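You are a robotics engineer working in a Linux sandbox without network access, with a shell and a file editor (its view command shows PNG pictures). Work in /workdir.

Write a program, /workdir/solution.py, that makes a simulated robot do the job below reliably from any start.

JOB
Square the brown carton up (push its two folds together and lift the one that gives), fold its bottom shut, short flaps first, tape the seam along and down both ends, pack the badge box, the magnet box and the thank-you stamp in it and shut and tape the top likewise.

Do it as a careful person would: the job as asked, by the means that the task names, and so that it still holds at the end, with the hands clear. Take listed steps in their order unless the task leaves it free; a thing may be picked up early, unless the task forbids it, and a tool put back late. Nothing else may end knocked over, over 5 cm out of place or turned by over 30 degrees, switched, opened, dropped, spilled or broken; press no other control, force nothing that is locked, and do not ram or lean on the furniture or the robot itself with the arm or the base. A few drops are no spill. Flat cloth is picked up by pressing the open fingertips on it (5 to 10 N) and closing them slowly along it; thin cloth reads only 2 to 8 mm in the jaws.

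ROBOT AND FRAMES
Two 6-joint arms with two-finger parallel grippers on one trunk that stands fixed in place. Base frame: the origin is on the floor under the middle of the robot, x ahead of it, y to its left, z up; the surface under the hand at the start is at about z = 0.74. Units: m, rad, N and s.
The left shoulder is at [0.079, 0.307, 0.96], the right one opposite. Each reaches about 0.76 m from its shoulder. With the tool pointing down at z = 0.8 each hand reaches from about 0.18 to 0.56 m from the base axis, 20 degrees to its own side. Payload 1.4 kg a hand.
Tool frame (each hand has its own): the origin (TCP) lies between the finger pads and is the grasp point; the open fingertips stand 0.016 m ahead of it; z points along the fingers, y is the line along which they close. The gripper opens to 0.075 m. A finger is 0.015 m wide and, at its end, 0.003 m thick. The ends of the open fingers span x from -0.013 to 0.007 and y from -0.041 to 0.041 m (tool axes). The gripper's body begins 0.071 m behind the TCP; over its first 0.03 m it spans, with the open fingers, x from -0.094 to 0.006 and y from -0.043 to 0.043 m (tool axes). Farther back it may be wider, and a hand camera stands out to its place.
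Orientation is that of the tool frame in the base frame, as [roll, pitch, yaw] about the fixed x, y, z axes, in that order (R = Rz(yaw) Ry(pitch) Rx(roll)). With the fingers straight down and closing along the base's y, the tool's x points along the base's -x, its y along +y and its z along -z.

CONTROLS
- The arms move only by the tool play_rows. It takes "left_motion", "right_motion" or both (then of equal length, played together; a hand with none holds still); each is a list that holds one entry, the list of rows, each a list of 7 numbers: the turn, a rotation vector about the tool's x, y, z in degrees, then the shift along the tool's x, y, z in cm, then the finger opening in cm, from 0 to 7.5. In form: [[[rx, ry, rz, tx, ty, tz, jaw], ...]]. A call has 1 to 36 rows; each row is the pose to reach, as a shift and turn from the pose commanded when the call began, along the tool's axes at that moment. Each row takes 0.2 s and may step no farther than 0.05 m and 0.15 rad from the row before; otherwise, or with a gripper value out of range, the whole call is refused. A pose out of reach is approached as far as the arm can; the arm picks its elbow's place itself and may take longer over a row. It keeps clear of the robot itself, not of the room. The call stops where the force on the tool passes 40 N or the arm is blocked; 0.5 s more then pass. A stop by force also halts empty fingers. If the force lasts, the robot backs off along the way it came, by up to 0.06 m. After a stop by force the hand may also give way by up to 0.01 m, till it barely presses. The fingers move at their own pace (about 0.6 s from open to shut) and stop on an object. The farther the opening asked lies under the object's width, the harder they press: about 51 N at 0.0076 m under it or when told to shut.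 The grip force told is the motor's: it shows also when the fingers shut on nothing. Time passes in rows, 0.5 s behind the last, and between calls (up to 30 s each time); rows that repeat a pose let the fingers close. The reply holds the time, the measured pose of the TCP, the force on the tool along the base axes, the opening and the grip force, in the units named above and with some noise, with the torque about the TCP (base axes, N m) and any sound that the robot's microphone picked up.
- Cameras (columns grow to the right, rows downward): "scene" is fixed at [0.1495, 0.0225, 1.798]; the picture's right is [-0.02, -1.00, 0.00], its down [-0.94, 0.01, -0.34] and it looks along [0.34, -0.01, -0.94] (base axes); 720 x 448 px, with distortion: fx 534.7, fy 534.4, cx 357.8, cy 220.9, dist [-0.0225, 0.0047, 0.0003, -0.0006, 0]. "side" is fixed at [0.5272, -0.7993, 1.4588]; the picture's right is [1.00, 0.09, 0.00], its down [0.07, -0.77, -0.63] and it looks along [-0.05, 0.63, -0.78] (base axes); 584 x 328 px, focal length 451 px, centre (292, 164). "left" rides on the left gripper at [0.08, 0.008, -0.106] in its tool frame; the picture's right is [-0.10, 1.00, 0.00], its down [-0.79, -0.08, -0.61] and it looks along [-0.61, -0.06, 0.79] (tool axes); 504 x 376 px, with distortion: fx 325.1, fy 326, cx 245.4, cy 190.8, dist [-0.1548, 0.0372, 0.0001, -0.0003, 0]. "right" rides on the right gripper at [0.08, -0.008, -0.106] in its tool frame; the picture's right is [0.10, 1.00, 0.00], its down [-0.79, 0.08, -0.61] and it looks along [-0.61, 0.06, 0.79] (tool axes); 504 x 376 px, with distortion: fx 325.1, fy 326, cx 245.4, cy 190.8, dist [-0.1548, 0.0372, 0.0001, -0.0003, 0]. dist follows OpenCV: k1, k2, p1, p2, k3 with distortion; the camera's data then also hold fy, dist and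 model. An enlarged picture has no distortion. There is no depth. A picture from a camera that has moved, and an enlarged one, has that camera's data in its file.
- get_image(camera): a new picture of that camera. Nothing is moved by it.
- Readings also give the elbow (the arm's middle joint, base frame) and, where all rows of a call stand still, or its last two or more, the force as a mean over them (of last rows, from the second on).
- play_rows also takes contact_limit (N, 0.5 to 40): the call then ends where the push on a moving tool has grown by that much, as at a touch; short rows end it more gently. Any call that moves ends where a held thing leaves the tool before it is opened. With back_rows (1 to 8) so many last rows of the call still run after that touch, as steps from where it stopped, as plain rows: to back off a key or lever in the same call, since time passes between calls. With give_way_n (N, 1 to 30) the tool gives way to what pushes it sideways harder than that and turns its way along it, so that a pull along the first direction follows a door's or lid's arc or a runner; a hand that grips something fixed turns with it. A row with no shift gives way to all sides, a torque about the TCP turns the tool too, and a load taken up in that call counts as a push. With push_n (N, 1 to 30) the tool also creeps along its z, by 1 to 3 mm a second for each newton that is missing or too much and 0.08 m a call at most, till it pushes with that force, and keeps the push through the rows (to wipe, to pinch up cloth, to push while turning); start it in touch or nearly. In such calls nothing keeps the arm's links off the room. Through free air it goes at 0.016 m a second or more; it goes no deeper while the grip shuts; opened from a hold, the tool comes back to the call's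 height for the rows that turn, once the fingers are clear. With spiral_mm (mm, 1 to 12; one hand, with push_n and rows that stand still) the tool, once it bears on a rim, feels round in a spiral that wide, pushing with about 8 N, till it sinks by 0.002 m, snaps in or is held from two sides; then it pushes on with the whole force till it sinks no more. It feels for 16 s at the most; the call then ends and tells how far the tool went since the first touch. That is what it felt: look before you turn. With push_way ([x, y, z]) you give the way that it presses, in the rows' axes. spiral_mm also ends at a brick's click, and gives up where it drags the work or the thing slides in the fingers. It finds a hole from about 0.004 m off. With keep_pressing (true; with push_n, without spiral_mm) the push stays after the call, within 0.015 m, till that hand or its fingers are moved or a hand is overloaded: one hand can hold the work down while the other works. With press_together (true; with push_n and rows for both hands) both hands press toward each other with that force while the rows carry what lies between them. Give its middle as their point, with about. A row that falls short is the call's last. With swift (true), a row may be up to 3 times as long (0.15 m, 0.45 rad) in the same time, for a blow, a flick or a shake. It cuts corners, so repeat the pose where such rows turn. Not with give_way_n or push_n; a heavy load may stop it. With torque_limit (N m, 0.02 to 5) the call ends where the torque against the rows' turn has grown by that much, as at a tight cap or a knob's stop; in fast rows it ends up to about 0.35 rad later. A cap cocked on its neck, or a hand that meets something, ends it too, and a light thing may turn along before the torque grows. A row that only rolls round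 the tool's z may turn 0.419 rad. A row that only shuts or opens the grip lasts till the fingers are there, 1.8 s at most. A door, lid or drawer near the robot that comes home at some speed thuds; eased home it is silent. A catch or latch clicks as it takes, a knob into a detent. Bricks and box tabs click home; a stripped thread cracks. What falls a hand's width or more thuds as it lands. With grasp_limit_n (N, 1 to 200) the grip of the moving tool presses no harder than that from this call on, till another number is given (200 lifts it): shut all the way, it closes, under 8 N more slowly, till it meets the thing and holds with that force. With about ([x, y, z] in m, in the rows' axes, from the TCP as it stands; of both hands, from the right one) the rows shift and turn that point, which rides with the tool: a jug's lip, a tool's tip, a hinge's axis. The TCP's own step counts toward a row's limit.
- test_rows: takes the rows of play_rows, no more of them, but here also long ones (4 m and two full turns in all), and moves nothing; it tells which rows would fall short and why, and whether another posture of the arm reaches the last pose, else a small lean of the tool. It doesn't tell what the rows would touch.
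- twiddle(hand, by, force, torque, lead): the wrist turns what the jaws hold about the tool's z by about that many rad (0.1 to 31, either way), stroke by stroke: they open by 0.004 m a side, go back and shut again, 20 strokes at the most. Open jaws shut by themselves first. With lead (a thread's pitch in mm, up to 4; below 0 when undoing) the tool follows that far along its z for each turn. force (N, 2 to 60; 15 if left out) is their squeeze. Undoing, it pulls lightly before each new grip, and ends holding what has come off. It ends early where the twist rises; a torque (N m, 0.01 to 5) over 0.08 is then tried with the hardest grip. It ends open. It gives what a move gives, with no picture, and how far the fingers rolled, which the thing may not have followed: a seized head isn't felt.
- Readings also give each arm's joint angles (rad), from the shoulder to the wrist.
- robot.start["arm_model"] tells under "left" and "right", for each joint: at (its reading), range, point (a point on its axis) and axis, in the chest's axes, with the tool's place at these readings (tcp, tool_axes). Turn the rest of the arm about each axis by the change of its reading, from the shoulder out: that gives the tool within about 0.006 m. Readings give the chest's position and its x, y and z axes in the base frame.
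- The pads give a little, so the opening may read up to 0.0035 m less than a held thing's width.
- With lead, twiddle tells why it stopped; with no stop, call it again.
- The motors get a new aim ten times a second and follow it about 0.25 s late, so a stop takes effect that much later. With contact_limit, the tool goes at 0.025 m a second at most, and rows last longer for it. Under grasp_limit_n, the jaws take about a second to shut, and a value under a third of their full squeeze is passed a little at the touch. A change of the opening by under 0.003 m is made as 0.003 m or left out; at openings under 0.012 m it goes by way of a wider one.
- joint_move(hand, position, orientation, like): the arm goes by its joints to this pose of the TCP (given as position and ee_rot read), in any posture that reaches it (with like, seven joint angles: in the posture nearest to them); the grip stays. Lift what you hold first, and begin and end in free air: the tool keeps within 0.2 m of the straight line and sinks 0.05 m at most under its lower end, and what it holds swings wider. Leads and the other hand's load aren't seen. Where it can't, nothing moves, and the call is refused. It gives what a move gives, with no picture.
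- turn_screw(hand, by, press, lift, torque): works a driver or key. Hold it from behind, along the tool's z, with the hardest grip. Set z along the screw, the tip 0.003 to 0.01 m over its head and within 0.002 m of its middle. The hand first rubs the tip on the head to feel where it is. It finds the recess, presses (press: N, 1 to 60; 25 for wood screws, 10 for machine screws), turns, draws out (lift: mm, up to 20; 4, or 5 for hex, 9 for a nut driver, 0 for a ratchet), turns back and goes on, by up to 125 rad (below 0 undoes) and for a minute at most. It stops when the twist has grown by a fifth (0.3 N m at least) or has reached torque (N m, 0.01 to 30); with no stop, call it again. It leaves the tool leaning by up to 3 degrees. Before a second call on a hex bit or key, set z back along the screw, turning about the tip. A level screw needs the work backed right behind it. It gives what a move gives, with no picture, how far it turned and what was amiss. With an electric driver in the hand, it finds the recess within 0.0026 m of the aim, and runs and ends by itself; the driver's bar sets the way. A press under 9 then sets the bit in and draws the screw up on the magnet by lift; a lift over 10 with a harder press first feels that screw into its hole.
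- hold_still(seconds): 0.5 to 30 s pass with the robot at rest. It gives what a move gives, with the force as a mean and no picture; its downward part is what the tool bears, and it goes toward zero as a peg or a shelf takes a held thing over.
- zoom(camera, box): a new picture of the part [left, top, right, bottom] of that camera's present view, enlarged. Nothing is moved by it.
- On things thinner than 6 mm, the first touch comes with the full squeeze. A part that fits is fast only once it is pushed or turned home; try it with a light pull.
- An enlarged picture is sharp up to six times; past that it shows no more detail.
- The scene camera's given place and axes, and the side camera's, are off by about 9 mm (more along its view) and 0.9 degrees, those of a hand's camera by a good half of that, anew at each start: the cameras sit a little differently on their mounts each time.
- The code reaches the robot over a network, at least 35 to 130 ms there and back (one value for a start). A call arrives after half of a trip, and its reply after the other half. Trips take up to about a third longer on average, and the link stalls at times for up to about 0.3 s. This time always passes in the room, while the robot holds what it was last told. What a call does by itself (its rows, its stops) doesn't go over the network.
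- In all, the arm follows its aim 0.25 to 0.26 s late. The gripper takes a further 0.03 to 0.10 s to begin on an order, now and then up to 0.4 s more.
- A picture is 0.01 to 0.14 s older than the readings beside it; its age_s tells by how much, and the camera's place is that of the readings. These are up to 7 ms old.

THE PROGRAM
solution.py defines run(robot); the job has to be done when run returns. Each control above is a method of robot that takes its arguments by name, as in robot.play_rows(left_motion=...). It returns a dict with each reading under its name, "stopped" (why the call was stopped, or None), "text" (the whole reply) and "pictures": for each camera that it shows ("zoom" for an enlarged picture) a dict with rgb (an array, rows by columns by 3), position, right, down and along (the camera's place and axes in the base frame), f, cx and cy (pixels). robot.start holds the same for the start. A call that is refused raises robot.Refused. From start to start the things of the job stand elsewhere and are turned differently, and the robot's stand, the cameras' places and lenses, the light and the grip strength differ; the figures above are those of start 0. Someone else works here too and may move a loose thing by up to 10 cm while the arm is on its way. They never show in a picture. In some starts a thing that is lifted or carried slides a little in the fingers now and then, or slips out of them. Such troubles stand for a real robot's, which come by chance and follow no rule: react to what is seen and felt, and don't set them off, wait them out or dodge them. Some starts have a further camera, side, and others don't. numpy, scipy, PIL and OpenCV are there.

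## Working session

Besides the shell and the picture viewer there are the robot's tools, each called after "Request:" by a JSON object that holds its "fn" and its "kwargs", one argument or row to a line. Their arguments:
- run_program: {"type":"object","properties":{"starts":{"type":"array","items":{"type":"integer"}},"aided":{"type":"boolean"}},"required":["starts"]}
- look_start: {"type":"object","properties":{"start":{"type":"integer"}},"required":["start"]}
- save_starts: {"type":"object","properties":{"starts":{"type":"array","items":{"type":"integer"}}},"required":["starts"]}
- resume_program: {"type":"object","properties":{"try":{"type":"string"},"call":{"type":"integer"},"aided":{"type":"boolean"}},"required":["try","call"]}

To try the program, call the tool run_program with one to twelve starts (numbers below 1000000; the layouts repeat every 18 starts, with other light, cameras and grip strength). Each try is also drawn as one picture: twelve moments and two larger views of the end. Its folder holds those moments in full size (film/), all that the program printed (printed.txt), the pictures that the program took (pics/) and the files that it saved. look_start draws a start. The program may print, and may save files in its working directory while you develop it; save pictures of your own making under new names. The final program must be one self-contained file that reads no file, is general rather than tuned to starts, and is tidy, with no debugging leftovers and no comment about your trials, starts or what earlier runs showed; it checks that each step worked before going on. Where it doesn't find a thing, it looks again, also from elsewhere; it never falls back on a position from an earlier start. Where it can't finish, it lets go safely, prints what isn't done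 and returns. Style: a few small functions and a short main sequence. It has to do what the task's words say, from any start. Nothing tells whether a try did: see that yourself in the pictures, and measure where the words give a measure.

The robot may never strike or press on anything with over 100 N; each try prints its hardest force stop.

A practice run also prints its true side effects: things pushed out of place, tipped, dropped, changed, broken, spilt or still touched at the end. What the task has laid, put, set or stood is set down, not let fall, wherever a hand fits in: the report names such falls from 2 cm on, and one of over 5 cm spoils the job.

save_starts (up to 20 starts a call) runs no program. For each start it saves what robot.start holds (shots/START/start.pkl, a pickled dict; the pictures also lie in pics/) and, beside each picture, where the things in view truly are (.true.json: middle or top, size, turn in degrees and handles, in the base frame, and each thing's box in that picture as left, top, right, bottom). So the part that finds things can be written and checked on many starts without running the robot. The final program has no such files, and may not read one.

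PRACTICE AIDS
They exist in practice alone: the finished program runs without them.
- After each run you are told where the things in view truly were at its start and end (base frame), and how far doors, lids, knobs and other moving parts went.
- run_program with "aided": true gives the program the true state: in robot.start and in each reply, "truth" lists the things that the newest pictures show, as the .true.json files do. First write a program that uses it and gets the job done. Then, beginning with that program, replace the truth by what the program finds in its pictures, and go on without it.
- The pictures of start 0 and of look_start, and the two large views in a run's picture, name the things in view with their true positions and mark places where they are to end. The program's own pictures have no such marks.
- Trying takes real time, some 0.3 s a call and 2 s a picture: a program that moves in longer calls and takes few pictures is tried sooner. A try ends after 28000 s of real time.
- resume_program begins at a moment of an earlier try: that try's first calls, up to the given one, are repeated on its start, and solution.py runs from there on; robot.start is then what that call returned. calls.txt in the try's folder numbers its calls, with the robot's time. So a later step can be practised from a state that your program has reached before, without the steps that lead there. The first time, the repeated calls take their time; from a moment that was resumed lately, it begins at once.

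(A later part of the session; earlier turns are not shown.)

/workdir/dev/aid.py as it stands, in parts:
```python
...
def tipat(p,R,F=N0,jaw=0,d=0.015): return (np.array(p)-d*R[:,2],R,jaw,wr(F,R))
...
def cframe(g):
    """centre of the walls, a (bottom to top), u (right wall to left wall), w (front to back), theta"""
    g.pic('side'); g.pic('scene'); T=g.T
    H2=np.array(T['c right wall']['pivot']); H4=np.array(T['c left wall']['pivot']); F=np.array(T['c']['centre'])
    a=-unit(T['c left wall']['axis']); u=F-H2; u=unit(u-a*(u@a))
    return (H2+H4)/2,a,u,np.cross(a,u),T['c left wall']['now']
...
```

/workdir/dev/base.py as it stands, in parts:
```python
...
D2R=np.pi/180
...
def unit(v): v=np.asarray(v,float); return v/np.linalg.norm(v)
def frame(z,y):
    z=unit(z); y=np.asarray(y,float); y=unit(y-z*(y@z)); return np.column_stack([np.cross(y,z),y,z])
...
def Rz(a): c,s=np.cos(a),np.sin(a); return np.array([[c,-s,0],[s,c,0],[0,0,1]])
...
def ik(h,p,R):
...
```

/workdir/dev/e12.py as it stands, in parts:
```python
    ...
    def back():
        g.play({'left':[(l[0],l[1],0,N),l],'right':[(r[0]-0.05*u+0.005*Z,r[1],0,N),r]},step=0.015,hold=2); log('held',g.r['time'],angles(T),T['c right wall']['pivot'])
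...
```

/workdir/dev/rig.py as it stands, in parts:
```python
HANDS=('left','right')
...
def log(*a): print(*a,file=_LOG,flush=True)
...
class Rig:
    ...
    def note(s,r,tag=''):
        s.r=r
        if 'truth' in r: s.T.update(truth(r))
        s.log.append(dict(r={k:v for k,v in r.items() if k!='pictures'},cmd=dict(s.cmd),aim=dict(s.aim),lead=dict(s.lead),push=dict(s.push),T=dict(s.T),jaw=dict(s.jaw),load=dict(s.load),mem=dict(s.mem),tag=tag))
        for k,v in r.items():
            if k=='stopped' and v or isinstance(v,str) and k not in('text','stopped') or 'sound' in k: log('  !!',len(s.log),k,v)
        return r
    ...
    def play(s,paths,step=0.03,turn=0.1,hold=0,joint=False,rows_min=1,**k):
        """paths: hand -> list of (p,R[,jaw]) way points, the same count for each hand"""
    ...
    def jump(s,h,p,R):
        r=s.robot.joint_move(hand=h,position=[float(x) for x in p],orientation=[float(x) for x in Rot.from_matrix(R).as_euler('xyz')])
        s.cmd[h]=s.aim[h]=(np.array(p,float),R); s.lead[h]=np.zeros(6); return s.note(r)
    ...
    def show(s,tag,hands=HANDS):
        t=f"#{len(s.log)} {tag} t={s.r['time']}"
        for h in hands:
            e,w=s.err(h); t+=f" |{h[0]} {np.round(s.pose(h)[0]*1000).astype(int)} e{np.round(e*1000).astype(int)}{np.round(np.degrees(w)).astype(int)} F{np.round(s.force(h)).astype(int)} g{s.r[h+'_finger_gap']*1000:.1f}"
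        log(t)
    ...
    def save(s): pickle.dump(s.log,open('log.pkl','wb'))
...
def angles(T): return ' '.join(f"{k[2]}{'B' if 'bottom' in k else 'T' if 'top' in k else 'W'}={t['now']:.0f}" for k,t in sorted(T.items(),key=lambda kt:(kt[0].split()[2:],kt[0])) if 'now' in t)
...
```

```bash
cd /workdir && cat dev/gun.py && cat dev/aid.py && cat dev/e15.py && cat dev/e9.py && cat b.sh r.py l.sh m.py
```

```text
ROLLER=np.array([0.1415,-0.051,0])
def gun_grip(phi,gx=-0.07): return np.array([gx,-0.017,0]),frame(X*np.sin(phi*D2R)-Z*np.cos(phi*D2R),Y)
def gunpose(roller,t,al):
    al=al*D2R; xg=-np.sin(al)*Z-np.cos(al)*t; yg=np.cos(al)*Z-np.sin(al)*t; Rg=np.column_stack([xg,yg,np.cross(xg,yg)]); return np.array(roller)-Rg@ROLLER,Rg
def look_pose(h,p,along,d,up=Z,off=0.22):
    sg=1 if h=='right' else -1
    Ct=frame(np.array([-0.61,0.06*sg,0.79])-off*np.array([-0.79,0.08*sg,-0.61]),[-0.79,0.08*sg,-0.61]); best=None
    for roll in np.arange(-180,180,15):
        along=unit(along); R=rv(along*roll*D2R)@frame(along,-up)@Ct.T; P=np.array(p)-d*along-R@[0.08,-0.008*sg,-0.106]
        m=min(ik(h,P,R)[1],0.3)-abs(roll)*0.0003
        if best is None or m>best[0]: best=(m,P,R)
    return best[1:]

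class Gun:
    def __init__(s,g,phi=40,gx=-0.07):
        s.g=g; s.p,s.R=gun_grip(phi,gx); s.rol=s.R.T@(ROLLER-s.p); g.load['right']=(5.0,s.R.T@(np.array([0.008,0,0])-s.p))
    def wp(s,roller,t,al,F=np.zeros(3)):
        c,Rg=gunpose(roller,t,al); R=Rg@s.R; F=np.array(F,float)
        return (c+Rg@s.p,R,None,np.r_[F,np.cross(R@s.rol,F)])
    def roller(s):
        p,R=s.g.pose('right'); return p+R@s.rol
    def say(s,tag):
        g=s.g; g.show(tag,['right']); G=g.T['teal tape gun']; log('      rol',np.round(s.roller()*1000),'M',g.r['right_moment'],'true',G['centre'],G['foot_top_z'],G['yaw'],G['tilt'],'cart',g.T['c']['centre'],g.T['c']['yaw'],[k for k in g.T if 'tape' in k and 'gun' not in k])
N0=np.zeros(3); TOP=0.74
def lean(d,deg): return -Z*np.cos(deg*D2R)+unit(d)*np.sin(deg*D2R)
def tipat(p,R,F=N0,jaw=0,d=0.015): return (np.array(p)-d*R[:,2],R,jaw,wr(F,R))
def best_frame(h,p,z,y):
    return max((frame(z,s*np.array(y)) for s in(1,-1)),key=lambda R:(min(ik(h,p,R)[1],0.3),-abs(ik(h,p,R)[0][5])))
def cframe(g):
    """centre of the walls, a (bottom to top), u (right wall to left wall), w (front to back), theta"""
    g.pic('side'); g.pic('scene'); T=g.T
    H2=np.array(T['c right wall']['pivot']); H4=np.array(T['c left wall']['pivot']); F=np.array(T['c']['centre'])
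    a=-unit(T['c left wall']['axis']); u=F-H2; u=unit(u-a*(u@a))
    return (H2+H4)/2,a,u,np.cross(a,u),T['c left wall']['now']
def home(g,hands=HANDS,z=1.06):
    P={}
    for h in hands:
        s=1 if h=='left' else -1; R=frame(lean(X,25),Y); P[h]=[(np.array([0.3,0.36*s,z]),R,None,N0)]
    g.play(P,joint=True,turn=0.14,step=0.045)
def park(g):
    for k,name in enumerate(sorted(('badge box','magnet box','thank-you stamp'),key=lambda n:g.T[n]['centre'][0])):
        t=g.T[name]; p=np.array(t['centre']); p[2]=TOP+0.02; e=Rz(t['yaw']*D2R)@X; y=np.cross(Z,e); h='left'
        rad=unit((p-[0.06,0.3,0])*[1,1,0])
        for tl in range(0,70,10):
            d=e*np.sign(e@rad); R=best_frame(h,p,lean(d if abs(e@rad)>0.5 else rad,tl),y)
            if min(ik(h,p,R)[1],ik(h,p+0.08*Z,R)[1])>0.1: break
        g.play({h:[(p+0.12*Z,R,7.5)]},joint=True,turn=0.14,step=0.045); g.go(h,p,step=0.02,hold=1)
        g.grip(h,0,hold=6,grasp_limit_n=15); g.show(name,[h])
        q=np.array([0.29+0.095*k,0.38,p[2]+0.002]); Rq=max((Rz(np.arctan2(s*y[0],s*y[1]))@R for s in(1,-1)),key=lambda R:ik(h,q,R)[1])
        g.play({h:[(p+0.08*Z,R),(q+0.08*Z,Rq)]},joint=True,turn=0.14,step=0.045); g.go(h,q,step=0.02,hold=1); g.grip(h,7.5,hold=3); g.by(h,0.1*Z,step=0.045)
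    g.grip('left',0,hold=1,grasp_limit_n=200)
def flat(g):
    g.pic('side'); g.pic('scene'); b=g.T['c back wall']; a=-unit(b['axis']*np.array([1,1,0])); u=np.cross(Z,a); RF=np.array(b['pivot']); RF[2]=TOP
    return RF+0.185*u,u
def arrange(g,goal=np.array([0.385,-0.075,TOP])):
    c,u=flat(g); y0=np.arctan2(-u[0],u[1])
    def at(f,z,F):
        cc=c+(goal-c)*f; uu=Rz(y0*(1-f))@Y
        return {h:[tipat(cc+s*0.12*uu+z*Z,frame(lean(X-s*Y,15),Y),-F*Z)] for h,s in(('left',1),('right',-1))}
    g.play(at(0,0.10,0),joint=True,turn=0.14,step=0.045); g.play(at(0,0.012,0),step=0.02); g.play(at(0,0.006,5),rows_min=3,hold=1)
    P=[at(f,0.006,5) for f in np.linspace(0.2,1,5)]; g.play({h:[p[h][0] for p in P] for h in HANDS},step=0.015,hold=2); g.show('dragged')
    g.play(at(1,0.08,0)); log(flat(g))
def square(g):
    T=g.T; c,u=flat(g); a=np.cross(u,Z)
    def Rs(tl,tr,fl=0,fr=0): return frame(lean(-u,tl)+fl*a,u),frame(lean(u,tr)+fr*a,u)
    def two(L,**k): return g.play({'left':[x[0] for x in L],'right':[x[1] for x in L]},**k)
    def say(s): g.show(s); log('     ',T['c left wall']['now'],T['c right wall']['pivot'],T['c back wall']['pivot'])
    def st(l,r,RL,RR,F,dl=N0,dr=N0): d=unit(l-r); return tipat(l,RL,-F*d+dl,d=0.012),tipat(r,RR,F*d+dr,d=0.012)
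    RL,RR=Rs(10,10); l=c+0.2*u+0.005*Z; r=c-0.2*u+0.005*Z
    two([st(l+0.08*Z,r+0.08*Z,RL,RR,0),st(l+0.02*Z,r+0.02*Z,RL,RR,0)],hold=1); two([st(l,r,RL,RR,0)],step=0.005,hold=1)
    l=l-0.018*u; r=r+0.018*u
    two([st(l,r,RL,RR,0)],step=0.005,hold=1); two([st(l,r,RL,RR,8,-2*Z,-Z)],rows_min=4,hold=1)
    r=r+0.02*Z; two([st(l,r,RL,RR,8,-2*Z,Z)],rows_min=5,hold=1); say('up'); d0=np.linalg.norm(g.pose('left')[0]-g.pose('right')[0])
    for t in [(15,0),(21,0),(27,0),(15,15),(9,0),(21,20),(35,0)]:
        two([st(l,r,*Rs(*t),21,-2*Z,Z)],turn=0.05,rows_min=5,hold=2); say(str(t))
        if T['c left wall']['now']>5: break
    H2=r+0.15*u*np.cos(7*D2R); H2[2]=TOP+0.003
    def arc(th,F):
        t=th*D2R; k=min(1,max(0,th-20)/60)
        return st(l+0.006*k*Z,H2+(0.15-0.012*k)*(-u*np.cos(t)+Z*np.sin(t))-0.006*k*(u*np.sin(t)+Z*np.cos(t)),*Rs(15+35*min(1,th/90),8*k,0.3*k,0.15*k),F)
    two([arc(*x) for x in((15,16),(25,12),(35,9),(50,6),(70,4),(90,3),(106,2))],step=0.01,rows_min=3,hold=1); say('106')
    def over(lam,eps,F=2.0,back=0):
        l_,e=lam*D2R,eps*D2R; w=u*np.sin(l_)+Z*np.cos(l_); n=u*np.cos(l_)-Z*np.sin(l_)
        return st(H2+0.22*(u*np.cos(e)+Z*np.sin(e))+0.008*w+(0.006+back)*n,H2+0.138*w-(0.006+back)*n,*Rs(50,8,0.3,0.15),F,0.5*Z*(eps>0))
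    two([over(16,e) for e in range(5,46,5)],step=0.012,hold=3); say('max')
    two([over(16,e,1.5) for e in range(40,-1,-5)]+[over(8,0,0),over(0,0,0),over(-10,0,0,0.015)],step=0.012,hold=1); say('free')
    two([tuple((g.aim[h][0]+0.04*s*u+0.03*Z,g.aim[h][1]) for h,s in(('left',1),('right',-1)))]); log(cframe(g))
def run(robot):
    g=Rig(robot); home(g); g.pic('scene'); park(g); arrange(g); square(g); g.save()
def run(robot):
    g=Rig(robot); T=g.T
    G=T['teal tape gun']; c=np.array(G['centre']); Rg=Rz(G['yaw']*D2R)
    p,R=gun_grip(40); P=c+Rg@p; RR=Rg@R
    g.play({'right':[(P+0.12*Z-0.03*RR[:,2],RR,6),(P+0.05*Z,RR)]},hold=2); g.show('above'); g.pic('right')
    g.go('right',P,step=0.01,hold=2); g.show('at'); g.pic('right'); g.pic('scene')
    g.grip('right',0,hold=5); g.show('grip'); log(T['teal tape gun'])
    g.by('right',0.08*Z,step=0.01,hold=4); g.show('lift'); g.pic('right'); g.pic('side');  log(T['teal tape gun'])
    g.note(robot.hold_still(seconds=3)); g.show('still'); log(g.r['text']); g.pic('scene'); log(T['teal tape gun'])
    t=Rz(190*D2R)@X
    c2,R2=gunpose([0.47,-0.13,0.85],t,45)
    g.by('right',0.10*Z)
    g.go('right',c2+R2@p,R2@R,joint=True,hold=3); g.show('ready'); g.pic('scene'); log(T['teal tape gun']); log(c2,R2)
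    g.go('left',*look_pose('left',[0.45,-0.13,0.82],[0.3,-1,-0.5],0.3),joint=True,hold=2); g.show('look'); g.pic('left'); g.pic('right'); g.pic('side')
    g.save()
cat dev/base.py dev/rig.py "$@" > solution.py; python3 -c "import ast;ast.parse(open('solution.py').read())"
#!/usr/bin/env python3
# r.py run call files... : build solution.py that resumes
import sys,glob,pickle,os
run,call=int(sys.argv[1]),int(sys.argv[2])
d=[r for r in glob.glob('runs/*') if int(os.path.basename(r).split('_')[0])==run][0]
L=pickle.load(open(d+'/log.pkl','rb')); e=dict(L[call-1]); e['n']=call; e.setdefault('T',{})
st=int(os.path.basename(d).split('start')[1].split('_')[0])
P=pickle.load(open(f'shots/{st}/start.pkl','rb'))['pictures']
e['cams']={c:{**{k:v for k,v in P[c].items() if k!='rgb'},'shape':P[c]['rgb'].shape[:2]} for c in('scene','side') if c in P}
src=''.join(open(f).read() for f in ['dev/base.py','dev/rig.py']+sys.argv[3:])
open('solution.py','w').write(src+'\nRESUME=%r\n'%pickle.dumps(e)); compile(src,'s','exec'); print(os.path.basename(d),call)
d=$(ls -d runs/* | sort -t/ -k2 -n | tail -1); echo $d; date +%T; cat $d/log.txt | tail -${1:-80}
#!/usr/bin/env python3
# montage: m.py [-r run] [-c cols] [-w width] [-s start] [-e end] [-k pattern]
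import sys,glob,os,argparse
from PIL import Image,ImageDraw
a=argparse.ArgumentParser(); a.add_argument('-r',default=None); a.add_argument('-c',type=int,default=3); a.add_argument('-w',type=int,default=500)
a.add_argument('-s',type=int,default=0); a.add_argument('-e',type=int,default=None); a.add_argument('-k',default=''); a.add_argument('-o',default='v/m.png'); a.add_argument('-d',default='pics'); a.add_argument('-i',default=None); a.add_argument('-t',type=int,default=1)
a=a.parse_args()
runs=sorted(glob.glob('runs/*'),key=lambda s:int(os.path.basename(s).split('_')[0]))
d=runs[-1] if a.r is None else [r for r in runs if int(os.path.basename(r).split('_')[0])==int(a.r)][0]
fs=[f for f in glob.glob(f'{d}/{a.d}/*.png') if not os.path.basename(f).startswith('000_') and any(k in os.path.basename(f) for k in a.k.split(','))]
def key(f):
    b=os.path.basename(f).split('_')[0]
    return (int(b) if b.isdigit() else 0,f)
fs.sort(key=key)
fs=fs[a.s:a.e:a.t] if a.i is None else [fs[int(i)] for i in a.i.split(',')]
h=int(a.w*0.66); n=len(fs); rows=(n+a.c-1)//a.c
W=Image.new('RGB',(a.w*min(a.c,n),h*rows))
for i,f in enumerate(fs):
    im=Image.open(f).convert('RGB'); k=min(a.w/im.width,h/im.height); im=im.resize((int(im.width*k),int(im.height*k)),Image.LANCZOS)
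    ImageDraw.Draw(im).text((3,3),os.path.basename(f)[:-4],fill=(255,255,0))
    W.paste(im,((i%a.c)*a.w,(i//a.c)*h))
W.save(a.o); print(d,n,W.size)
```

View /workdir/start0/pics/000_scene.png

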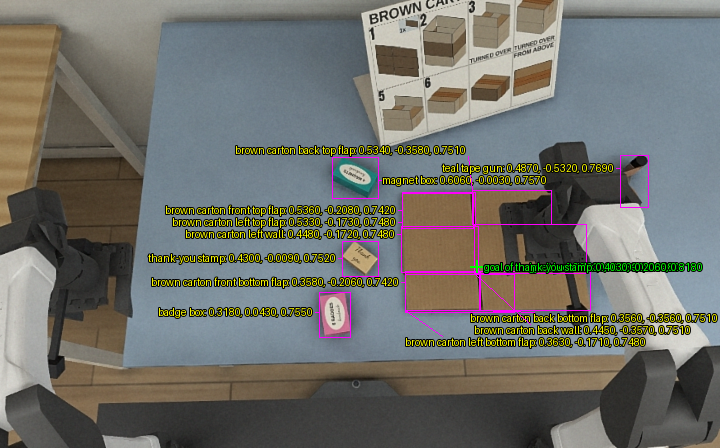

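```bash
cd /workdir && ls runs && ./l.sh 60 && ls runs/023_start1 runs/023_start1/film && cat shots/1/pics/000_scene.true.json 2>/dev/null | head -c 6000; ls shots/1 shots/1/pics
```

```text
002_start12
003_start0
004_start13
005_start1
006_start1
007_start1
008_start1
009_start1
010_start1
011_start1
012_start1
013_start1
014_start1
015_start1
016_start1
017_start1
018_start1
019_start1
020_start1
021_start1
022_start1
023_start1
runs/023_start1
00:02:59
#5 badge box t=10.2 |l [258  79 757] e[-4 -2 -3][0 0 0] F[ 0 -1  2] g48.8
#12 magnet box t=25.7 |l [372 115 757] e[-1  0 -3][0 0 0] F[0 0 3] g44.5
  ?? unreachable left [ 0.578 -0.041  0.76 ] [0.7682 1.4058 0.2402 0.9611 2.5216 0.9419]
#19 thank-you stamp t=43.7 |l [582 -49 784] e[ 4 -8 24][-1 -2 -1] F[-2  2  8] g39.0
  !! 21 stopped stopped in row 5 (left hand): the force on the tool passed its limit at 52 N (the readings are from after the stop); the commanded pose is now the measured one
  !! 21 stops so far 1, the hardest at 52 N
  !! 21 stopped in row 5 (left hand) the force on the tool passed its limit at 52 N (the readings are from after the stop); the commanded pose is now the measured one
  !! 22 stops so far 1, the hardest at 52 N
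  !! 23 stops so far 1, the hardest at 52 N
  !! 24 stops so far 1, the hardest at 52 N
  !! 27 stops so far 1, the hardest at 52 N
  !! 28 stops so far 1, the hardest at 52 N
  !! 29 stops so far 1, the hardest at 52 N
  !! 30 stops so far 1, the hardest at 52 N
#30 dragged t=63.3 |l [376  38 767] e[ -6 -10   7][-3  1 -1] F[ 1 -3  7] g0.0 |r [ 407 -222  766] e[ 25 -24   6][-3 -4 -2] F[-2 -4 12] g0.0
  !! 31 stops so far 1, the hardest at 52 N
(array([ 0.3931, -0.0925,  0.74  ]), array([-0.0698,  0.9976,  0.    ]))
  !! 36 stops so far 1, the hardest at 52 N
  !! 37 stops so far 1, the hardest at 52 N
  !! 38 stops so far 1, the hardest at 52 N
  !! 39 stops so far 1, the hardest at 52 N
  !! 40 stops so far 1, the hardest at 52 N
#40 up t=73.5 |l [377  84 760] e[-3 -7  4][-1  0  0] F[-3  8  2] g0.0 |r [ 412 -280  772] e[ 6 -4 -5][ 0  0 -1] F[ 0 -8 -2] g0.0
      2.0 [0.397, -0.13, 0.752] [0.408, -0.279, 0.764]
  !! 41 stops so far 1, the hardest at 52 N
#41 (15, 0) t=75.5 |l [379  83 762] e[ -1 -10   5][-1 -1 -1] F[ 1 17  2] g0.0 |r [ 417 -276  772] e[11 -2 -5][ 3 -1 -1] F[  5 -19  -1] g0.0
      2.0 [0.399, -0.129, 0.753] [0.412, -0.278, 0.764]
  !! 42 stops so far 1, the hardest at 52 N
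#42 (21, 0) t=77.4 |l [379  84 761] e[-1 -9  5][-1 -1 -1] F[ 1 18  2] g0.0 |r [ 418 -275  772] e[12 -1 -5][ 3 -1 -1] F[  4 -19  -1] g0.0
      2.0 [0.399, -0.129, 0.753] [0.412, -0.278, 0.764]
  !! 43 stops so far 1, the hardest at 52 N
#43 (27, 0) t=79.4 |l [378  86 760] e[-2 -8  4][-1 -1 -1] F[ 1 17  0] g0.0 |r [ 418 -275  772] e[13 -1 -5][ 3 -1 -1] F[  4 -19   0] g0.0
      2.0 [0.4, -0.129, 0.752] [0.413, -0.278, 0.764]
  !! 44 stops so far 1, the hardest at 52 N
#44 (15, 15) t=81.6 |l [380  82 761] e[  0 -10   4][-3 -1 -1] F[-4 20  0] g0.0 |r [ 416 -277  778] e[10  0  1][ 1 -1 -1] F[ -1 -17   1] g0.0
      2.1 [0.4, -0.13, 0.756] [0.413, -0.278, 0.771]
  !! 45 stops so far 1, the hardest at 52 N
#45 (9, 0) t=83.7 |l [380  81 761] e[  0 -10   4][-3 -1  0] F[-5 21  1] g0.0 |r [ 420 -274  772] e[15  0 -5][ 3 -2 -1] F[  5 -19   0] g0.0
      2.1 [0.402, -0.128, 0.753] [0.415, -0.277, 0.764]
  !! 46 stops so far 1, the hardest at 52 N
#46 (21, 20) t=86.1 |l [381  85 761] e[ 1 -9  5][-1 -1 -1] F[ 2 17  1] g0.0 |r [ 418 -277  778] e[12  1  2][ 1 -1 -1] F[ -1 -17   1] g0.0
      2.1 [0.401, -0.128, 0.757] [0.414, -0.277, 0.772]
  !! 47 stops so far 1, the hardest at 52 N
#47 (35, 0) t=88.5 |l [378  91 758] e[-2 -5  3][ 0 -1 -1] F[-1 18  1] g0.0 |r [ 422 -272  772] e[16  2 -5][ 4 -2 -1] F[  4 -19   0] g0.0
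      7.8 [0.403, -0.127, 0.743] [0.417, -0.274, 0.764]
  !! 48 stops so far 1, the hardest at 52 N
#48 106 t=94.7 |l [373  99 757] e[-4  1 -1][0 0 0] F[ 0  2 -1] g0.0 |r [ 402 -104  885] e[11 -9 -4][ 0  0 -1] F[-3 -4  1] g0.0
      106.7 [0.399, -0.129, 0.745] [0.397, -0.09, 0.89]
  !! 49 stops so far 1, the hardest at 52 N
#49 max t=99.5 |l [374  60 898] e[ -6  13 -14][3 2 2] F[ 0  5 -3] g0.0 |r [ 405 -109  884] e[ 13 -14  -5][-3 -1 -2] F[-2 -6  1] g0.0
      135.0 [0.402, -0.109, 0.743] [0.4, -0.1, 0.892]
  !! 50 stops so far 1, the hardest at 52 N
#50 free t=105.5 |l [370 122 761] e[-4  0 -1][0 0 0] F[ 2 -1 -2] g0.0 |r [ 404 -182  881] e[  7 -10  -6][-1  0 -1] F[3 1 0] g0.0
      82.8 [0.401, -0.12, 0.743] [0.404, -0.139, 0.892]
  !! 51 stops so far 1, the hardest at 52 N
(array([ 0.3875, -0.0205,  0.818 ]), array([ 0.9901,  0.14  , -0.    ]), array([-0.14  ,  0.9901, -0.0091]), array([-0.0013,  0.009 ,  1.    ]), 82.8)
runs/023_start1:
calls.txt
film
film.png
log.pkl
log.txt
pics
printed.txt
solution.py

runs/023_start1/film:
00_0s.png
01_10s.png
02_22s.png
03_38s.png
04_50s.png
05_59s.png
06_65s.png
07_65s.png
08_75s.png
09_89s.png
10_105s.png
11_107s.png
{"time_s": 0.0, "things": [{"name": "brown carton", "centre": [0.357, -0.127, 0.742], "size": [0.22, 0.101, 0.004], "yaw": -89.0, "tilt": 0, "foot_top_z": [0.74, 0.743]}, {"name": "badge box", "centre": [0.262, 0.081, 0.755], "size": [0.075, 0.05, 0.03], "yaw": 151.0, "tilt": 0, "foot_top_z": [0.74, 0.77], "box": [263, 310, 290, 344]}, {"name": "brown carton inside", "top": [0.312, -0.127, 0.818], "size": [0.208, 0.138], "yaw": -89.0}, {"name": "magnet box", "centre": [0.373, 0.115, 0.757], "size": [0.085, 0.045, 0.035], "yaw": -135.0, "tilt": 0, "foot_top_z": [0.74, 0.775]}, {"name": "thank-you stamp", "centre":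 [0.578, -0.041, 0.752], "size": [0.06, 0.04, 0.025], "yaw": -154.0, "tilt": 0, "foot_top_z": [0.74, 0.765], "box": [270, 173, 299, 201]}, {"name": "brown carton back wall", "centre": [0.358, -0.277, 0.751], "moves": "turns", "axis": [-1.0, -0.01, 0.0], "pivot": [0.359, -0.387, 0.749], "now": 178.0, "shut_open": [90.0, 0.0], "box": [354, 227, 431, 273]}, {"name": "brown carton back bottom flap", "centre": [0.269, -0.277, 0.751], "handles": [[0.24, -0.313, 0.751]], "moves": "turns", "axis": [0.01, -1.0, 0.0], "pivot": [0.307, -0.277, 0.751], "now": 0.0, "shut_open": [90.0, 0.0], "box": [370, 250, 452, 302]}, {"name": "brown carton front bottom flap", "centre": [0.268, -0.128, 0.742], "handles": [[0.238, -0.092, 0.742]], "moves": "turns", "axis": [-0.01, 1.0, 0.0], "pivot": [0.306, -0.127, 0.742], "now": 0.0, "shut_open": [90.0, 0.0], "box": [322, 273, 392, 324]}, {"name": "brown carton left wall", "centre": [0.356, -0.092, 0.748], "moves": "turns", "axis": [-1.0, -0.01, 0.0], "pivot": [0.357, -0.167, 0.749], "now": 2.0, "shut_open": [90.0, 0.0], "box": [297, 235, 369, 293]}, {"name": "brown carton back top flap", "centre": [0.447, -0.276, 0.751], "handles": [[0.477, -0.275, 0.751]], "moves": "turns", "axis": [-0.01, 1.0, 0.0], "pivot": [0.409, -0.276, 0.751], "now": 0.0, "shut_open": [90.0, 0.0], "box": [345, 203, 374, 233]}, {"name": "brown carton left bottom flap", "centre": [0.271, -0.092, 0.748], "handles": [[0.242, -0.117, 0.749]], "moves": "turns", "axis": [0.01, -1.0, 0.03], "pivot": [0.309, -0.092, 0.748], "now": 0.0, "shut_open": [90.0, 0.0], "box": [311, 271, 379, 323]}, {"name": "brown carton front top flap", "centre": [0.445, -0.126, 0.742], "handles": [[0.475, -0.125, 0.742]], "moves": "turns", "axis": [0.01, -1.0, 0.0], "pivot": [0.407, -0.126, 0.742], "now":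 0.0, "shut_open": [90.0, 0.0], "box": [288, 206, 355, 234]}, {"name": "brown carton left top flap", "centre": [0.441, -0.091, 0.748], "handles": [[0.471, -0.09, 0.748]], "moves": "turns", "axis": [-0.01, 1.0, -0.03], "pivot": [0.403, -0.091, 0.748], "now": 0.0, "shut_open": [90.0, 0.0], "box": [289, 208, 354, 256]}, {"name": "teal tape gun", "centre": [0.479, -0.595, 0.769], "size": [0.307, 0.125, 0.058], "yaw": 20.0, "tilt": 0, "foot_top_z": [0.74, 0.798], "handles": [[0.397, -0.643, 0.769]], "box": [468, 91, 555, 195]}]}shots/1:
pics
start.pkl

shots/1/pics:
000_left.json
000_left.png
000_left.true.json
000_right.json
000_right.png
000_right.true.json
000_scene.json
000_scene.png
000_scene.true.json
000_side.json
000_side.png
000_side.true.json
```

```bash
cd /workdir && ls v; for r in runs/01[3-9]* runs/02*; do echo $r $(ls $r/pics | wc -l) $(tail -1 $r/calls.txt | cut -c1-60); done; cat runs/023_start1/printed.txt | head -30
```

```text
all0.png
all1.png
all2.png
lay0.png
lay1.png
m.png
runs/013_start1 18 5 0.3 s zoom
runs/014_start1 28 18 29.6 s get_image
runs/015_start1 18 35 52.0 s get_image
runs/016_start1 10 45 86.2 s get_image
runs/017_start1 14 35 52.5 s get_image
runs/018_start1 12 60 144.9 s play_rows
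runs/019_start1 2 36 340.1 s hold_still
runs/020_start1 10 49 155.8 s play_rows
runs/021_start1 10 40 89.3 s play_rows
runs/022_start1 8 33 87.4 s play_rows
runs/023_start1 26 53 106.6 s get_image
```

View /workdir/runs/023_start1/film/11_107s.png

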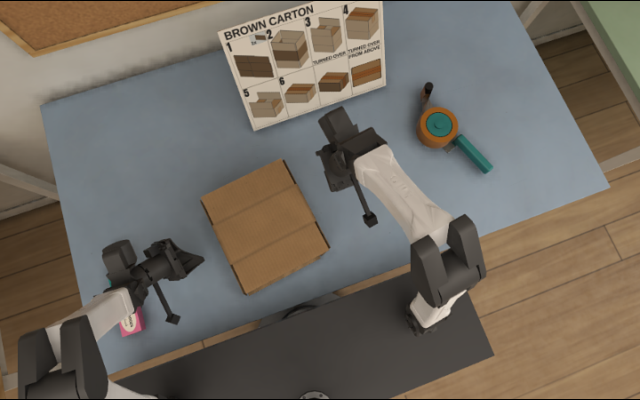

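```bash
cd /workdir && ls runs/014_start1/pics runs/015_start1/pics runs/016_start1/pics runs/017_start1/pics | grep png | tr '\n' ' '; ./m.py -r 15 -c 3 -w 520
```

```text
000_left.png 000_right.png 000_scene.png 000_side.png 002_right.png 005_right.png 006_scene.png 009_right.png 011_side.png 013_scene.png 017_scene.png 020_left.png 021_right.png 022_side.png 024_side.png 028_left.png 031_left.png 034_left.png 036_left.png 038_left.png 041_left.png 043_left.png 044_scene.png 029_left.png 037_left.png 045_left.png 053_left.png 062_left.png 029_left.png 035_left.png 037_left.png 040_left.png 042_left.png 045_left.png 046_scene.png runs/015_start1 9 (1560, 1029)
```

View /workdir/v/m.png

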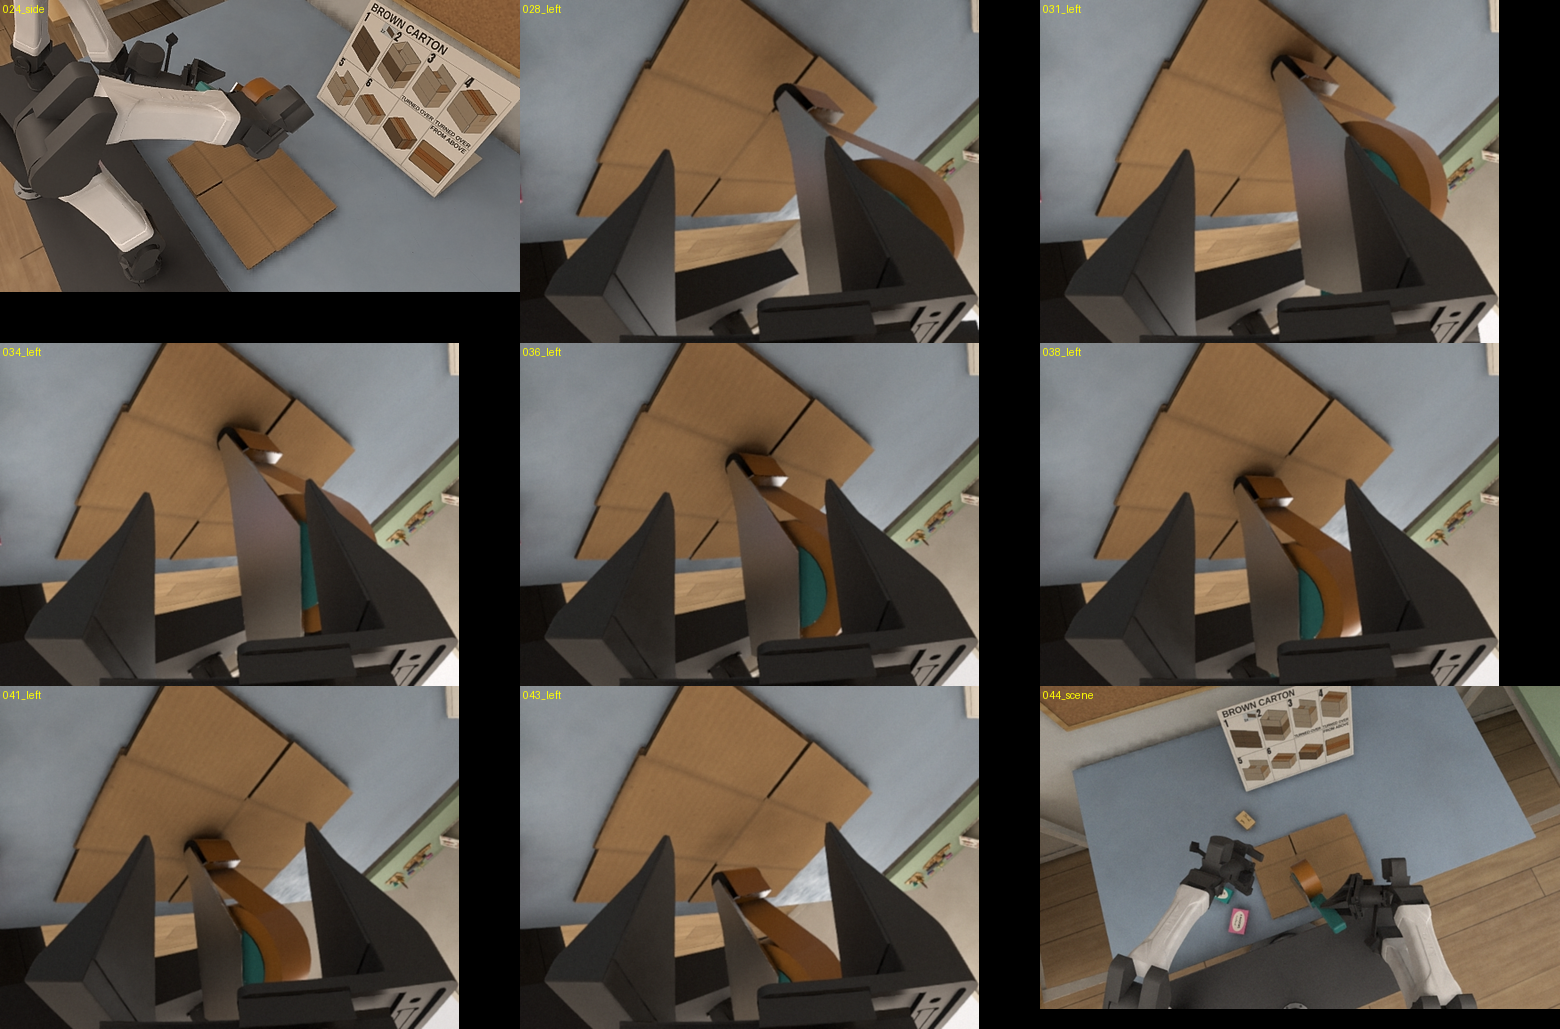

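```bash
cd /workdir && ls runs/013_start1/pics | grep png | tr '\n' ' '; ./m.py -r 13 -c 3 -w 520; python3 - <<'E'
from PIL import Image
im=Image.open('/workdir/runs/014_start1/pics/020_left.png'); print(im.size)
E
```

```text
000_left.png 000_right.png 000_scene.png 000_side.png 001_zoom.png 002_zoom.png 003_zoom.png 004_zoom.png 005_zoom.png runs/013_start1 5 (1560, 686)
(504, 376)
```

View /workdir/v/m.png

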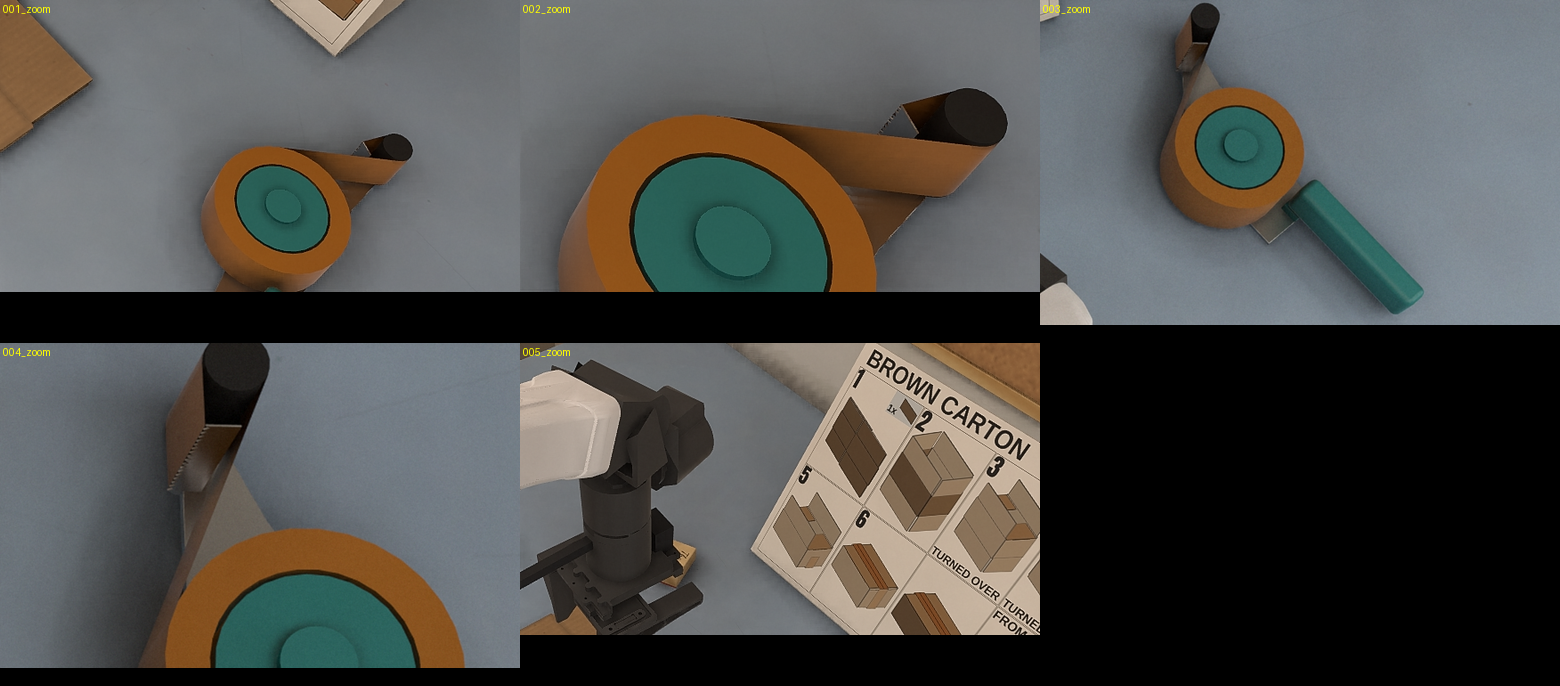

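```bash
cd /workdir && cat > dev/clear.py <<'E'
import sys; sys.path.insert(0,'/workdir/dev')
from base import *
def hand_pts(jaw=0.0):
    P=[]
    for s in(1,-1):
        for z,xs,t in((0.016,(-0.011,0.005),0.003),(-0.01,(-0.025,0.006),0.008),(-0.04,(-0.05,0.006),0.015),(-0.07,(-0.08,0.006),0.02)):
            for x in xs: P+=[(x,s*(jaw/2+t*(1-0.7*jaw/0.075)),z)]
        for z in(-0.072,-0.1):
            for x in(-0.094,-0.044,0.006): P+=[(x,s*0.043,z)]
        P+=[(-0.044,s*(0.06-jaw*0.2),-0.08)]
    for z in(-0.13,-0.166,-0.2):
        for a in np.arange(0,6.28,0.785): P+=[(-0.044+0.04*np.cos(a),0.04*np.sin(a),z)]
    for x in(0.03,0.06): P+=[(x,0,-0.106)]
    for y in(-0.02,0.02): P+=[(0.095,y,-0.11),(0.07,y,-0.095),(0.085,y,-0.125)]
    return np.array(P)
def box_dist(P,c,R,half):
    d=np.abs((P-c)@R)-half
    return np.linalg.norm(np.maximum(d,0),axis=1)+np.minimum(d.max(1),0)
E
cat > /tmp/s1.py <<'E'
import sys; sys.path.insert(0,'/workdir/dev')
from clear import *
import itertools
HP=hand_pts(0.05)
def path(h,C0,C1,half,b0,turn,n=13,lift=0.0,off=0):
    s=1 if h=='left' else -1; out=[]
    # b: direction of the camera side in the wall plane: 0 = toward robot, 90 = up, -90 = down
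    cs=np.arange(-60,61,5); cost=np.zeros((n,len(cs))); Q=np.zeros((n,len(cs),6)); M=cost.copy(); CL=cost.copy()
    for i,f in enumerate(np.linspace(0,1,n)):
        C=C0+(C1-C0)*f+lift*np.sin(f*np.pi)**0.5*Z if 0<f<1 else C0+(C1-C0)*f; b=(b0+turn*f)*D2R; e=-X*np.cos(b)+Z*np.sin(b); inn=-s*Y
        for j,c in enumerate(cs):
            z=inn*np.cos(c*D2R)-e*np.sin(c*D2R); R=frame(z,np.cross(inn,e)); p=C+s*half*Y-0.016*z
            q,m=ik(h,p,R); P=p+HP@R.T; far=HP[:,2]<-0.02
            cl=min(P[:,2].min()-0.74,(s*(P[far,1]-C[1])-half).min())
            Q[i,j]=q; M[i,j]=m; CL[i,j]=cl; cost[i,j]=100*max(0,0.3-m)**2+1e4*max(0,0.02-cl)**2+2*max(0,0.5-min(q[4],np.pi-q[4]))**2+(c/100)**2
    D=cost[0]; back=[]
    for i in range(1,n):
        T=D[:,None]+((Q[i-1][:,None]-Q[i][None])**2).sum(2)*2+((cs[:,None]-cs[None])/30)**2; back.append(T.argmin(0)); D=T.min(0)+cost[i]
    j=D.argmin(); J=[j]
    for b in back[::-1]: j=b[j]; J.append(j)
    J=J[::-1]; I=np.arange(n)
    return D.min(),cs[J],M[I,J].round(2),(CL[I,J]*1000).round(),Q[I,J]
if __name__=='__main__':
  for x in(0.36,0.40,0.44):
    for b0 in(-90,-60,-30,0,30,60,90):
        r=path('right',np.array([x,0,0.815]),np.array([x,0,0.87]),0.11,b0,90,lift=0.04); print('stand',x,b0,round(r[0],2),r[1],r[2].min(),r[3].min())
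  for x in(0.36,0.40,0.44):
    for b0 in(-120,-90,-60,-30,0):
        r=path('right',np.array([x,0,0.87]),np.array([x,0,0.795]),0.075,b0,180,lift=0.08); print('flip',x,b0,round(r[0],2),r[1],r[2].min(),r[3].min())
E
python3 /tmp/s1.py
```

```text
stand 0.36 -90 98.15 [-25 -25 -25 -25 -25 -25 -20 -10  -5   0   0   0   0] -0.12 30.0
stand 0.36 -60 104.85 [-30 -25 -20 -15 -10  -5   0   0   0   5  10  15  20] -0.06 23.0
stand 0.36 -30 119.53 [-10  -5   0   0   0   5  10  20  20  20  20  20  20] -0.14 22.0
stand 0.36 0 59.68 [ 0  5  5 15 20 20 20 20 20 20 20 20 20] -0.24 25.0
stand 0.36 30 5.44 [20 20 20 20 20 20 20 20 20 20 20 20 20] 0.16 9.0
stand 0.36 60 4.62 [30 25 25 25 25 25 25 25 25 25 20 15 15] 0.16 21.0
stand 0.36 90 61.97 [25 25 25 25 25 25 20 15 10 10  5  5  5] -0.21 27.0
stand 0.4 -90 92.16 [-25 -25 -25 -25 -25 -20 -15  -5   0   0   0   0   0] -0.01 30.0
stand 0.4 -60 90.26 [-25 -20 -15 -10  -5   0   0   0   5  10  15  20  20] -0.01 30.0
stand 0.4 -30 64.55 [ 0  0  0  0  0 10 15 20 20 20 20 20 20] -0.07 10.0
stand 0.4 0 28.11 [ 0  5 10 20 20 20 20 20 20 20 20 20 20] -0.09 25.0
stand 0.4 30 2.46 [30 25 25 25 25 25 25 25 25 25 25 25 25] 0.25 19.0
stand 0.4 60 9.45 [30 25 25 25 25 25 25 25 25 20 15 10 10] 0.11 21.0
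stand 0.4 90 106.43 [25 25 25 25 25 20 15 10 10  5  5  5  5] -0.35 27.0
stand 0.44 -90 92.53 [-25 -25 -25 -25 -20 -15  -5   0   0   0   0   5   5] -0.02 30.0
stand 0.44 -60 87.64 [-20 -15 -10  -5   0   0   0   5  10  15  20  20  20] -0.02 25.0
stand 0.44 -30 52.34 [ 0  0  0  0  5 15 20 20 20 20 20 20 20] -0.02 10.0
stand 0.44 0 14.96 [ 5 10 15 20 25 25 25 25 25 25 25 25 25] 0.0 25.0
stand 0.44 30 2.11 [30 25 25 25 25 25 25 25 25 25 25 25 25] 0.35 19.0
stand 0.44 60 17.84 [30 25 25 25 25 25 25 25 20 15 10 10  5] 0.04 21.0
stand 0.44 90 136.02 [25 25 25 25 25 20 15 10  5  5  0  0  0] -0.15 27.0
flip 0.36 -120 52.2 [-25 -20 -20 -20 -20 -10  -5  -5  -5  10  20  30  40] -0.01 20.0
flip 0.36 -90 43.59 [-20 -15 -10  -5   0   0   0  10  20  25  30  30  35] 0.02 28.0
flip 0.36 -60 40.32 [-5  0  0  0  0 10 15 20 25 30 35 35 40] 0.04 20.0
flip 0.36 -30 40.49 [-5 -5  0 10 15 20 25 30 35 35 35 35 35] 0.02 4.0
flip 0.36 0 54.92 [-5 10 15 20 25 30 35 35 35 30 20 15 10] -0.16 5.0
flip 0.4 -120 39.01 [-25 -20 -20 -20 -15  -5   0   0   0  10  20  30  40] 0.05 20.0
flip 0.4 -90 36.14 [-25 -20 -15  -5   0   0   5  10  15  20  25  30  35] 0.05 28.0
flip 0.4 -60 30.59 [ 0  0  0  0  5 15 20 20 25 30 35 35 40] 0.06 20.0
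flip 0.4 -30 29.61 [ 0  0  5 15 20 20 25 30 35 35 35 30 25] 0.07 -6.0
flip 0.4 0 65.95 [ 0 10 15 20 25 30 35 35 30 25 20 10 10] -0.32 5.0
flip 0.44 -120 35.64 [-25 -20 -20 -20 -15  -5   0   0   5  15  20  30  40] 0.04 20.0
flip 0.44 -90 33.15 [-25 -20 -15  -5   0   5  10  15  20  20  25  30  35] 0.04 28.0
flip 0.44 -60 27.01 [ 0  0  0  5 10 15 20 20 25 30 35 35 40] 0.07 20.0
flip 0.44 -30 31.87 [ 0  0 10 15 20 20 25 30 30 30 30 25 20] 0.07 -11.0
flip 0.44 0 84.16 [ 5 15 20 20 25 30 30 30 25 20 15 10 10] -0.49 5.0
```

```bash
cd /workdir && python3 - <<'E'
s=open('dev/rig.py').read()
s=s.replace("if k=='stopped' and v or isinstance(v,str) and k not in('text','stopped') or 'sound' in k: log","if k!='stops so far' and not k.startswith('stopped in') and (k=='stopped' and v or isinstance(v,str) and k not in('text','stopped') or 'sound' in k): log")
open('dev/rig.py','w').write(s)
E
cat >> dev/aid.py <<'E'
SIDE={'left':1,'right':-1}
def cstate(g,tag=''):
    C,a,u,w,th=cframe(g); log('   carton',tag,np.round(C*1000),'a',np.round(a,2),'u',np.round(u,2),angles(g.T)); return C,a,u,w,th
def tumble(g,C0,v,half,C1,v1=None,lift=0.04,F=4,jaw=4.0):
    v1=v if v1 is None else v1; dy=np.arctan2(np.cross(v,v1)[2],v@v1)
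    def at(C,f,gap,F):
        out={}; vv=Rz(dy*f)@v; fw=np.cross(vv,Z); b=(30+90*f)*D2R; e=-fw*np.cos(b)+Z*np.sin(b)
        for h,s in SIDE.items():
            z=-s*vv*np.cos(25*D2R)-e*np.sin(25*D2R); R=frame(z,np.cross(z,e)); out[h]=tipat(C+s*(half+gap)*vv,R,-s*F*vv,jaw,0.017)
        return out
    def run(L,**k): return g.play({h:[x[h] for x in L] for h in HANDS},**k)
    run([at(C0+0.08*Z,0,0.07,0)],joint=True,turn=0.14,step=0.045); run([at(C0,0,0.03,0)],hold=1); run([at(C0,0,-0.003,0)],step=0.008); run([at(C0,0,-0.003,F)],rows_min=2,hold=1); g.show('pressed')
    up=lambda f:lift*np.sin(np.pi*f)**0.5*Z if 0<f<1 else 0.012*Z
    run([at(C0+(C1-C0)*f+up(f),f,-0.003,F) for f in np.linspace(0,1,10)],step=0.015,hold=1); g.show('turned'); cstate(g)
    run([at(C1-0.002*Z,1,-0.003,F)],step=0.005,hold=1); run([at(C1,1,0.01,0),at(C1,1,0.04,0)],step=0.01); g.show('let go')
E
cat > dev/e16.py <<'E'
def run(robot):
    g=Rig(robot)
    for h in HANDS: g.jump(h,g.aim[h][0]+0.03*Z,g.aim[h][1])
    g.show('zero'); C,a,u,w,th=cstate(g)
    tumble(g,C+0.01*Z,unit(u*[1,1,0]),0.11,np.array([0.41,0.0,0.8655]),Y); cstate(g); g.save()
E
./r.py 23 53 dev/gun.py dev/aid.py dev/e16.py
```

```text
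023_start1 53
```

Request:
{"fn": "resume_program", "kwargs": {
  "try": "023_start1",
  "call": 53,
  "aided": true
}}

```text
start 1: the program ran to its end; ended at 124 s after 15 calls; force stops 1, the hardest at 52 N; side effects: order carton right is still touched; picture: runs/024_start1/film.png
truly, at the start (base frame, m): brown carton middle [0.357, -0.127, 0.742], turned -89.0 degrees; badge box middle [0.262, 0.081, 0.755], turned 151.0 degrees; brown carton inside top [0.312, -0.127, 0.818], turned -89.0 degrees; magnet box middle [0.373, 0.115, 0.757], turned -135.0 degrees; thank-you stamp middle [0.578, -0.041, 0.752], turned -154.0 degrees; brown carton back wall middle [0.358, -0.277, 0.751], turned to 178.0 degrees (shut 90.0, open 0.0); brown carton back bottom flap middle [0.269, -0.277, 0.751], turned to 0.0 degrees (shut 90.0, open 0.0); brown carton front bottom flap middle [0.268, -0.128, 0.742], turned to 0.0 degrees (shut 90.0, open 0.0); brown carton left wall middle [0.356, -0.092, 0.748], turned to 2.0 degrees (shut 90.0, open 0.0); brown carton back top flap middle [0.447, -0.276, 0.751], turned to 0.0 degrees (shut 90.0, open 0.0); brown carton left bottom flap middle [0.271, -0.092, 0.748], turned to 0.0 degrees (shut 90.0, open 0.0); brown carton front top flap middle [0.445, -0.126, 0.742], turned to 0.0 degrees (shut 90.0, open 0.0); brown carton left top flap middle [0.441, -0.091, 0.748], turned to 0.0 degrees (shut 90.0, open 0.0); teal tape gun middle [0.479, -0.595, 0.769], turned 20.0 degrees
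truly, at the end (base frame, m): brown carton middle [0.397, -0.032, 0.742], turned -84.0 degrees; badge box middle [0.294, 0.38, 0.755], turned 180.0 degrees; brown carton inside top [0.353, -0.036, 0.818], turned -84.0 degrees; magnet box middle [0.38, 0.38, 0.757], turned -179.0 degrees; thank-you stamp middle [0.46, 0.373, 0.752], turned 176.0 degrees; brown carton right wall middle [0.409, -0.145, 0.819], turned to 88.7 degrees (shut 90.0, open 0.0); brown carton right top flap middle [0.493, -0.136, 0.818], turned to -0.0 degrees (shut 90.0, open 0.0); brown carton right bottom flap middle [0.324, -0.153, 0.818], turned to 0.0 degrees (shut 90.0, open 0.0); brown carton left top flap middle [0.471, 0.086, 0.819], turned to 0.3 degrees (shut 90.0, open 0.0); brown carton left wall middle [0.386, 0.078, 0.819], turned to 88.7 degrees (shut 90.0, open 0.0); brown carton back wall middle [0.398, -0.035, 0.895], turned to 91.3 degrees (shut 90.0, open 0.0); brown carton back top flap middle [0.486, -0.026, 0.895], turned to 0.1 degrees (shut 90.0, open 0.0); brown carton back bottom flap middle [0.309, -0.044, 0.895], turned to 0.1 degrees (shut 90.0, open 0.0); brown carton left bottom flap middle [0.302, 0.069, 0.819], turned to -0.0 degrees (shut 90.0, open 0.0); brown carton front top flap middle [0.486, -0.023, 0.743], turned to 1.1 degrees (shut 90.0, open 0.0); brown carton front bottom flap middle [0.309, -0.041, 0.742], turned to 0.7 degrees (shut 90.0, open 0.0)
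truly, parts that move: brown carton back wall turns from 90 (shut) to 0 (open) degrees: 178 at the start, 45 to 178 on the way, 91.3 at the end; brown carton back bottom flap turns from 90 (shut) to 0 (open) degrees: 0 at the start, 0 to 0.1 on the way, 0.1 at the end; brown carton front bottom flap turns from 90 (shut) to 0 (open) degrees: 0 at the start, 0 to 0.7 on the way, 0.7 at the end; brown carton left wall turns from 90 (shut) to 0 (open) degrees: 2 at the start, 2 to 135 on the way, 88.7 at the end; brown carton back top flap turns from 90 (shut) to 0 (open) degrees: 0 at the start, 0 to 0.1 on the way, 0.1 at the end; brown carton left bottom flap turns from 90 (shut) to 0 (open) degrees: 0 at the start, 0 to 0 on the way, -0 at the end; brown carton front top flap turns from 90 (shut) to 0 (open) degrees: 0 at the start, 0 to 1.2 on the way, 1.1 at the end; brown carton left top flap turns from 90 (shut) to 0 (open) degrees: 0 at the start, 0 to 0.4 on the way, 0.3 at the end
```

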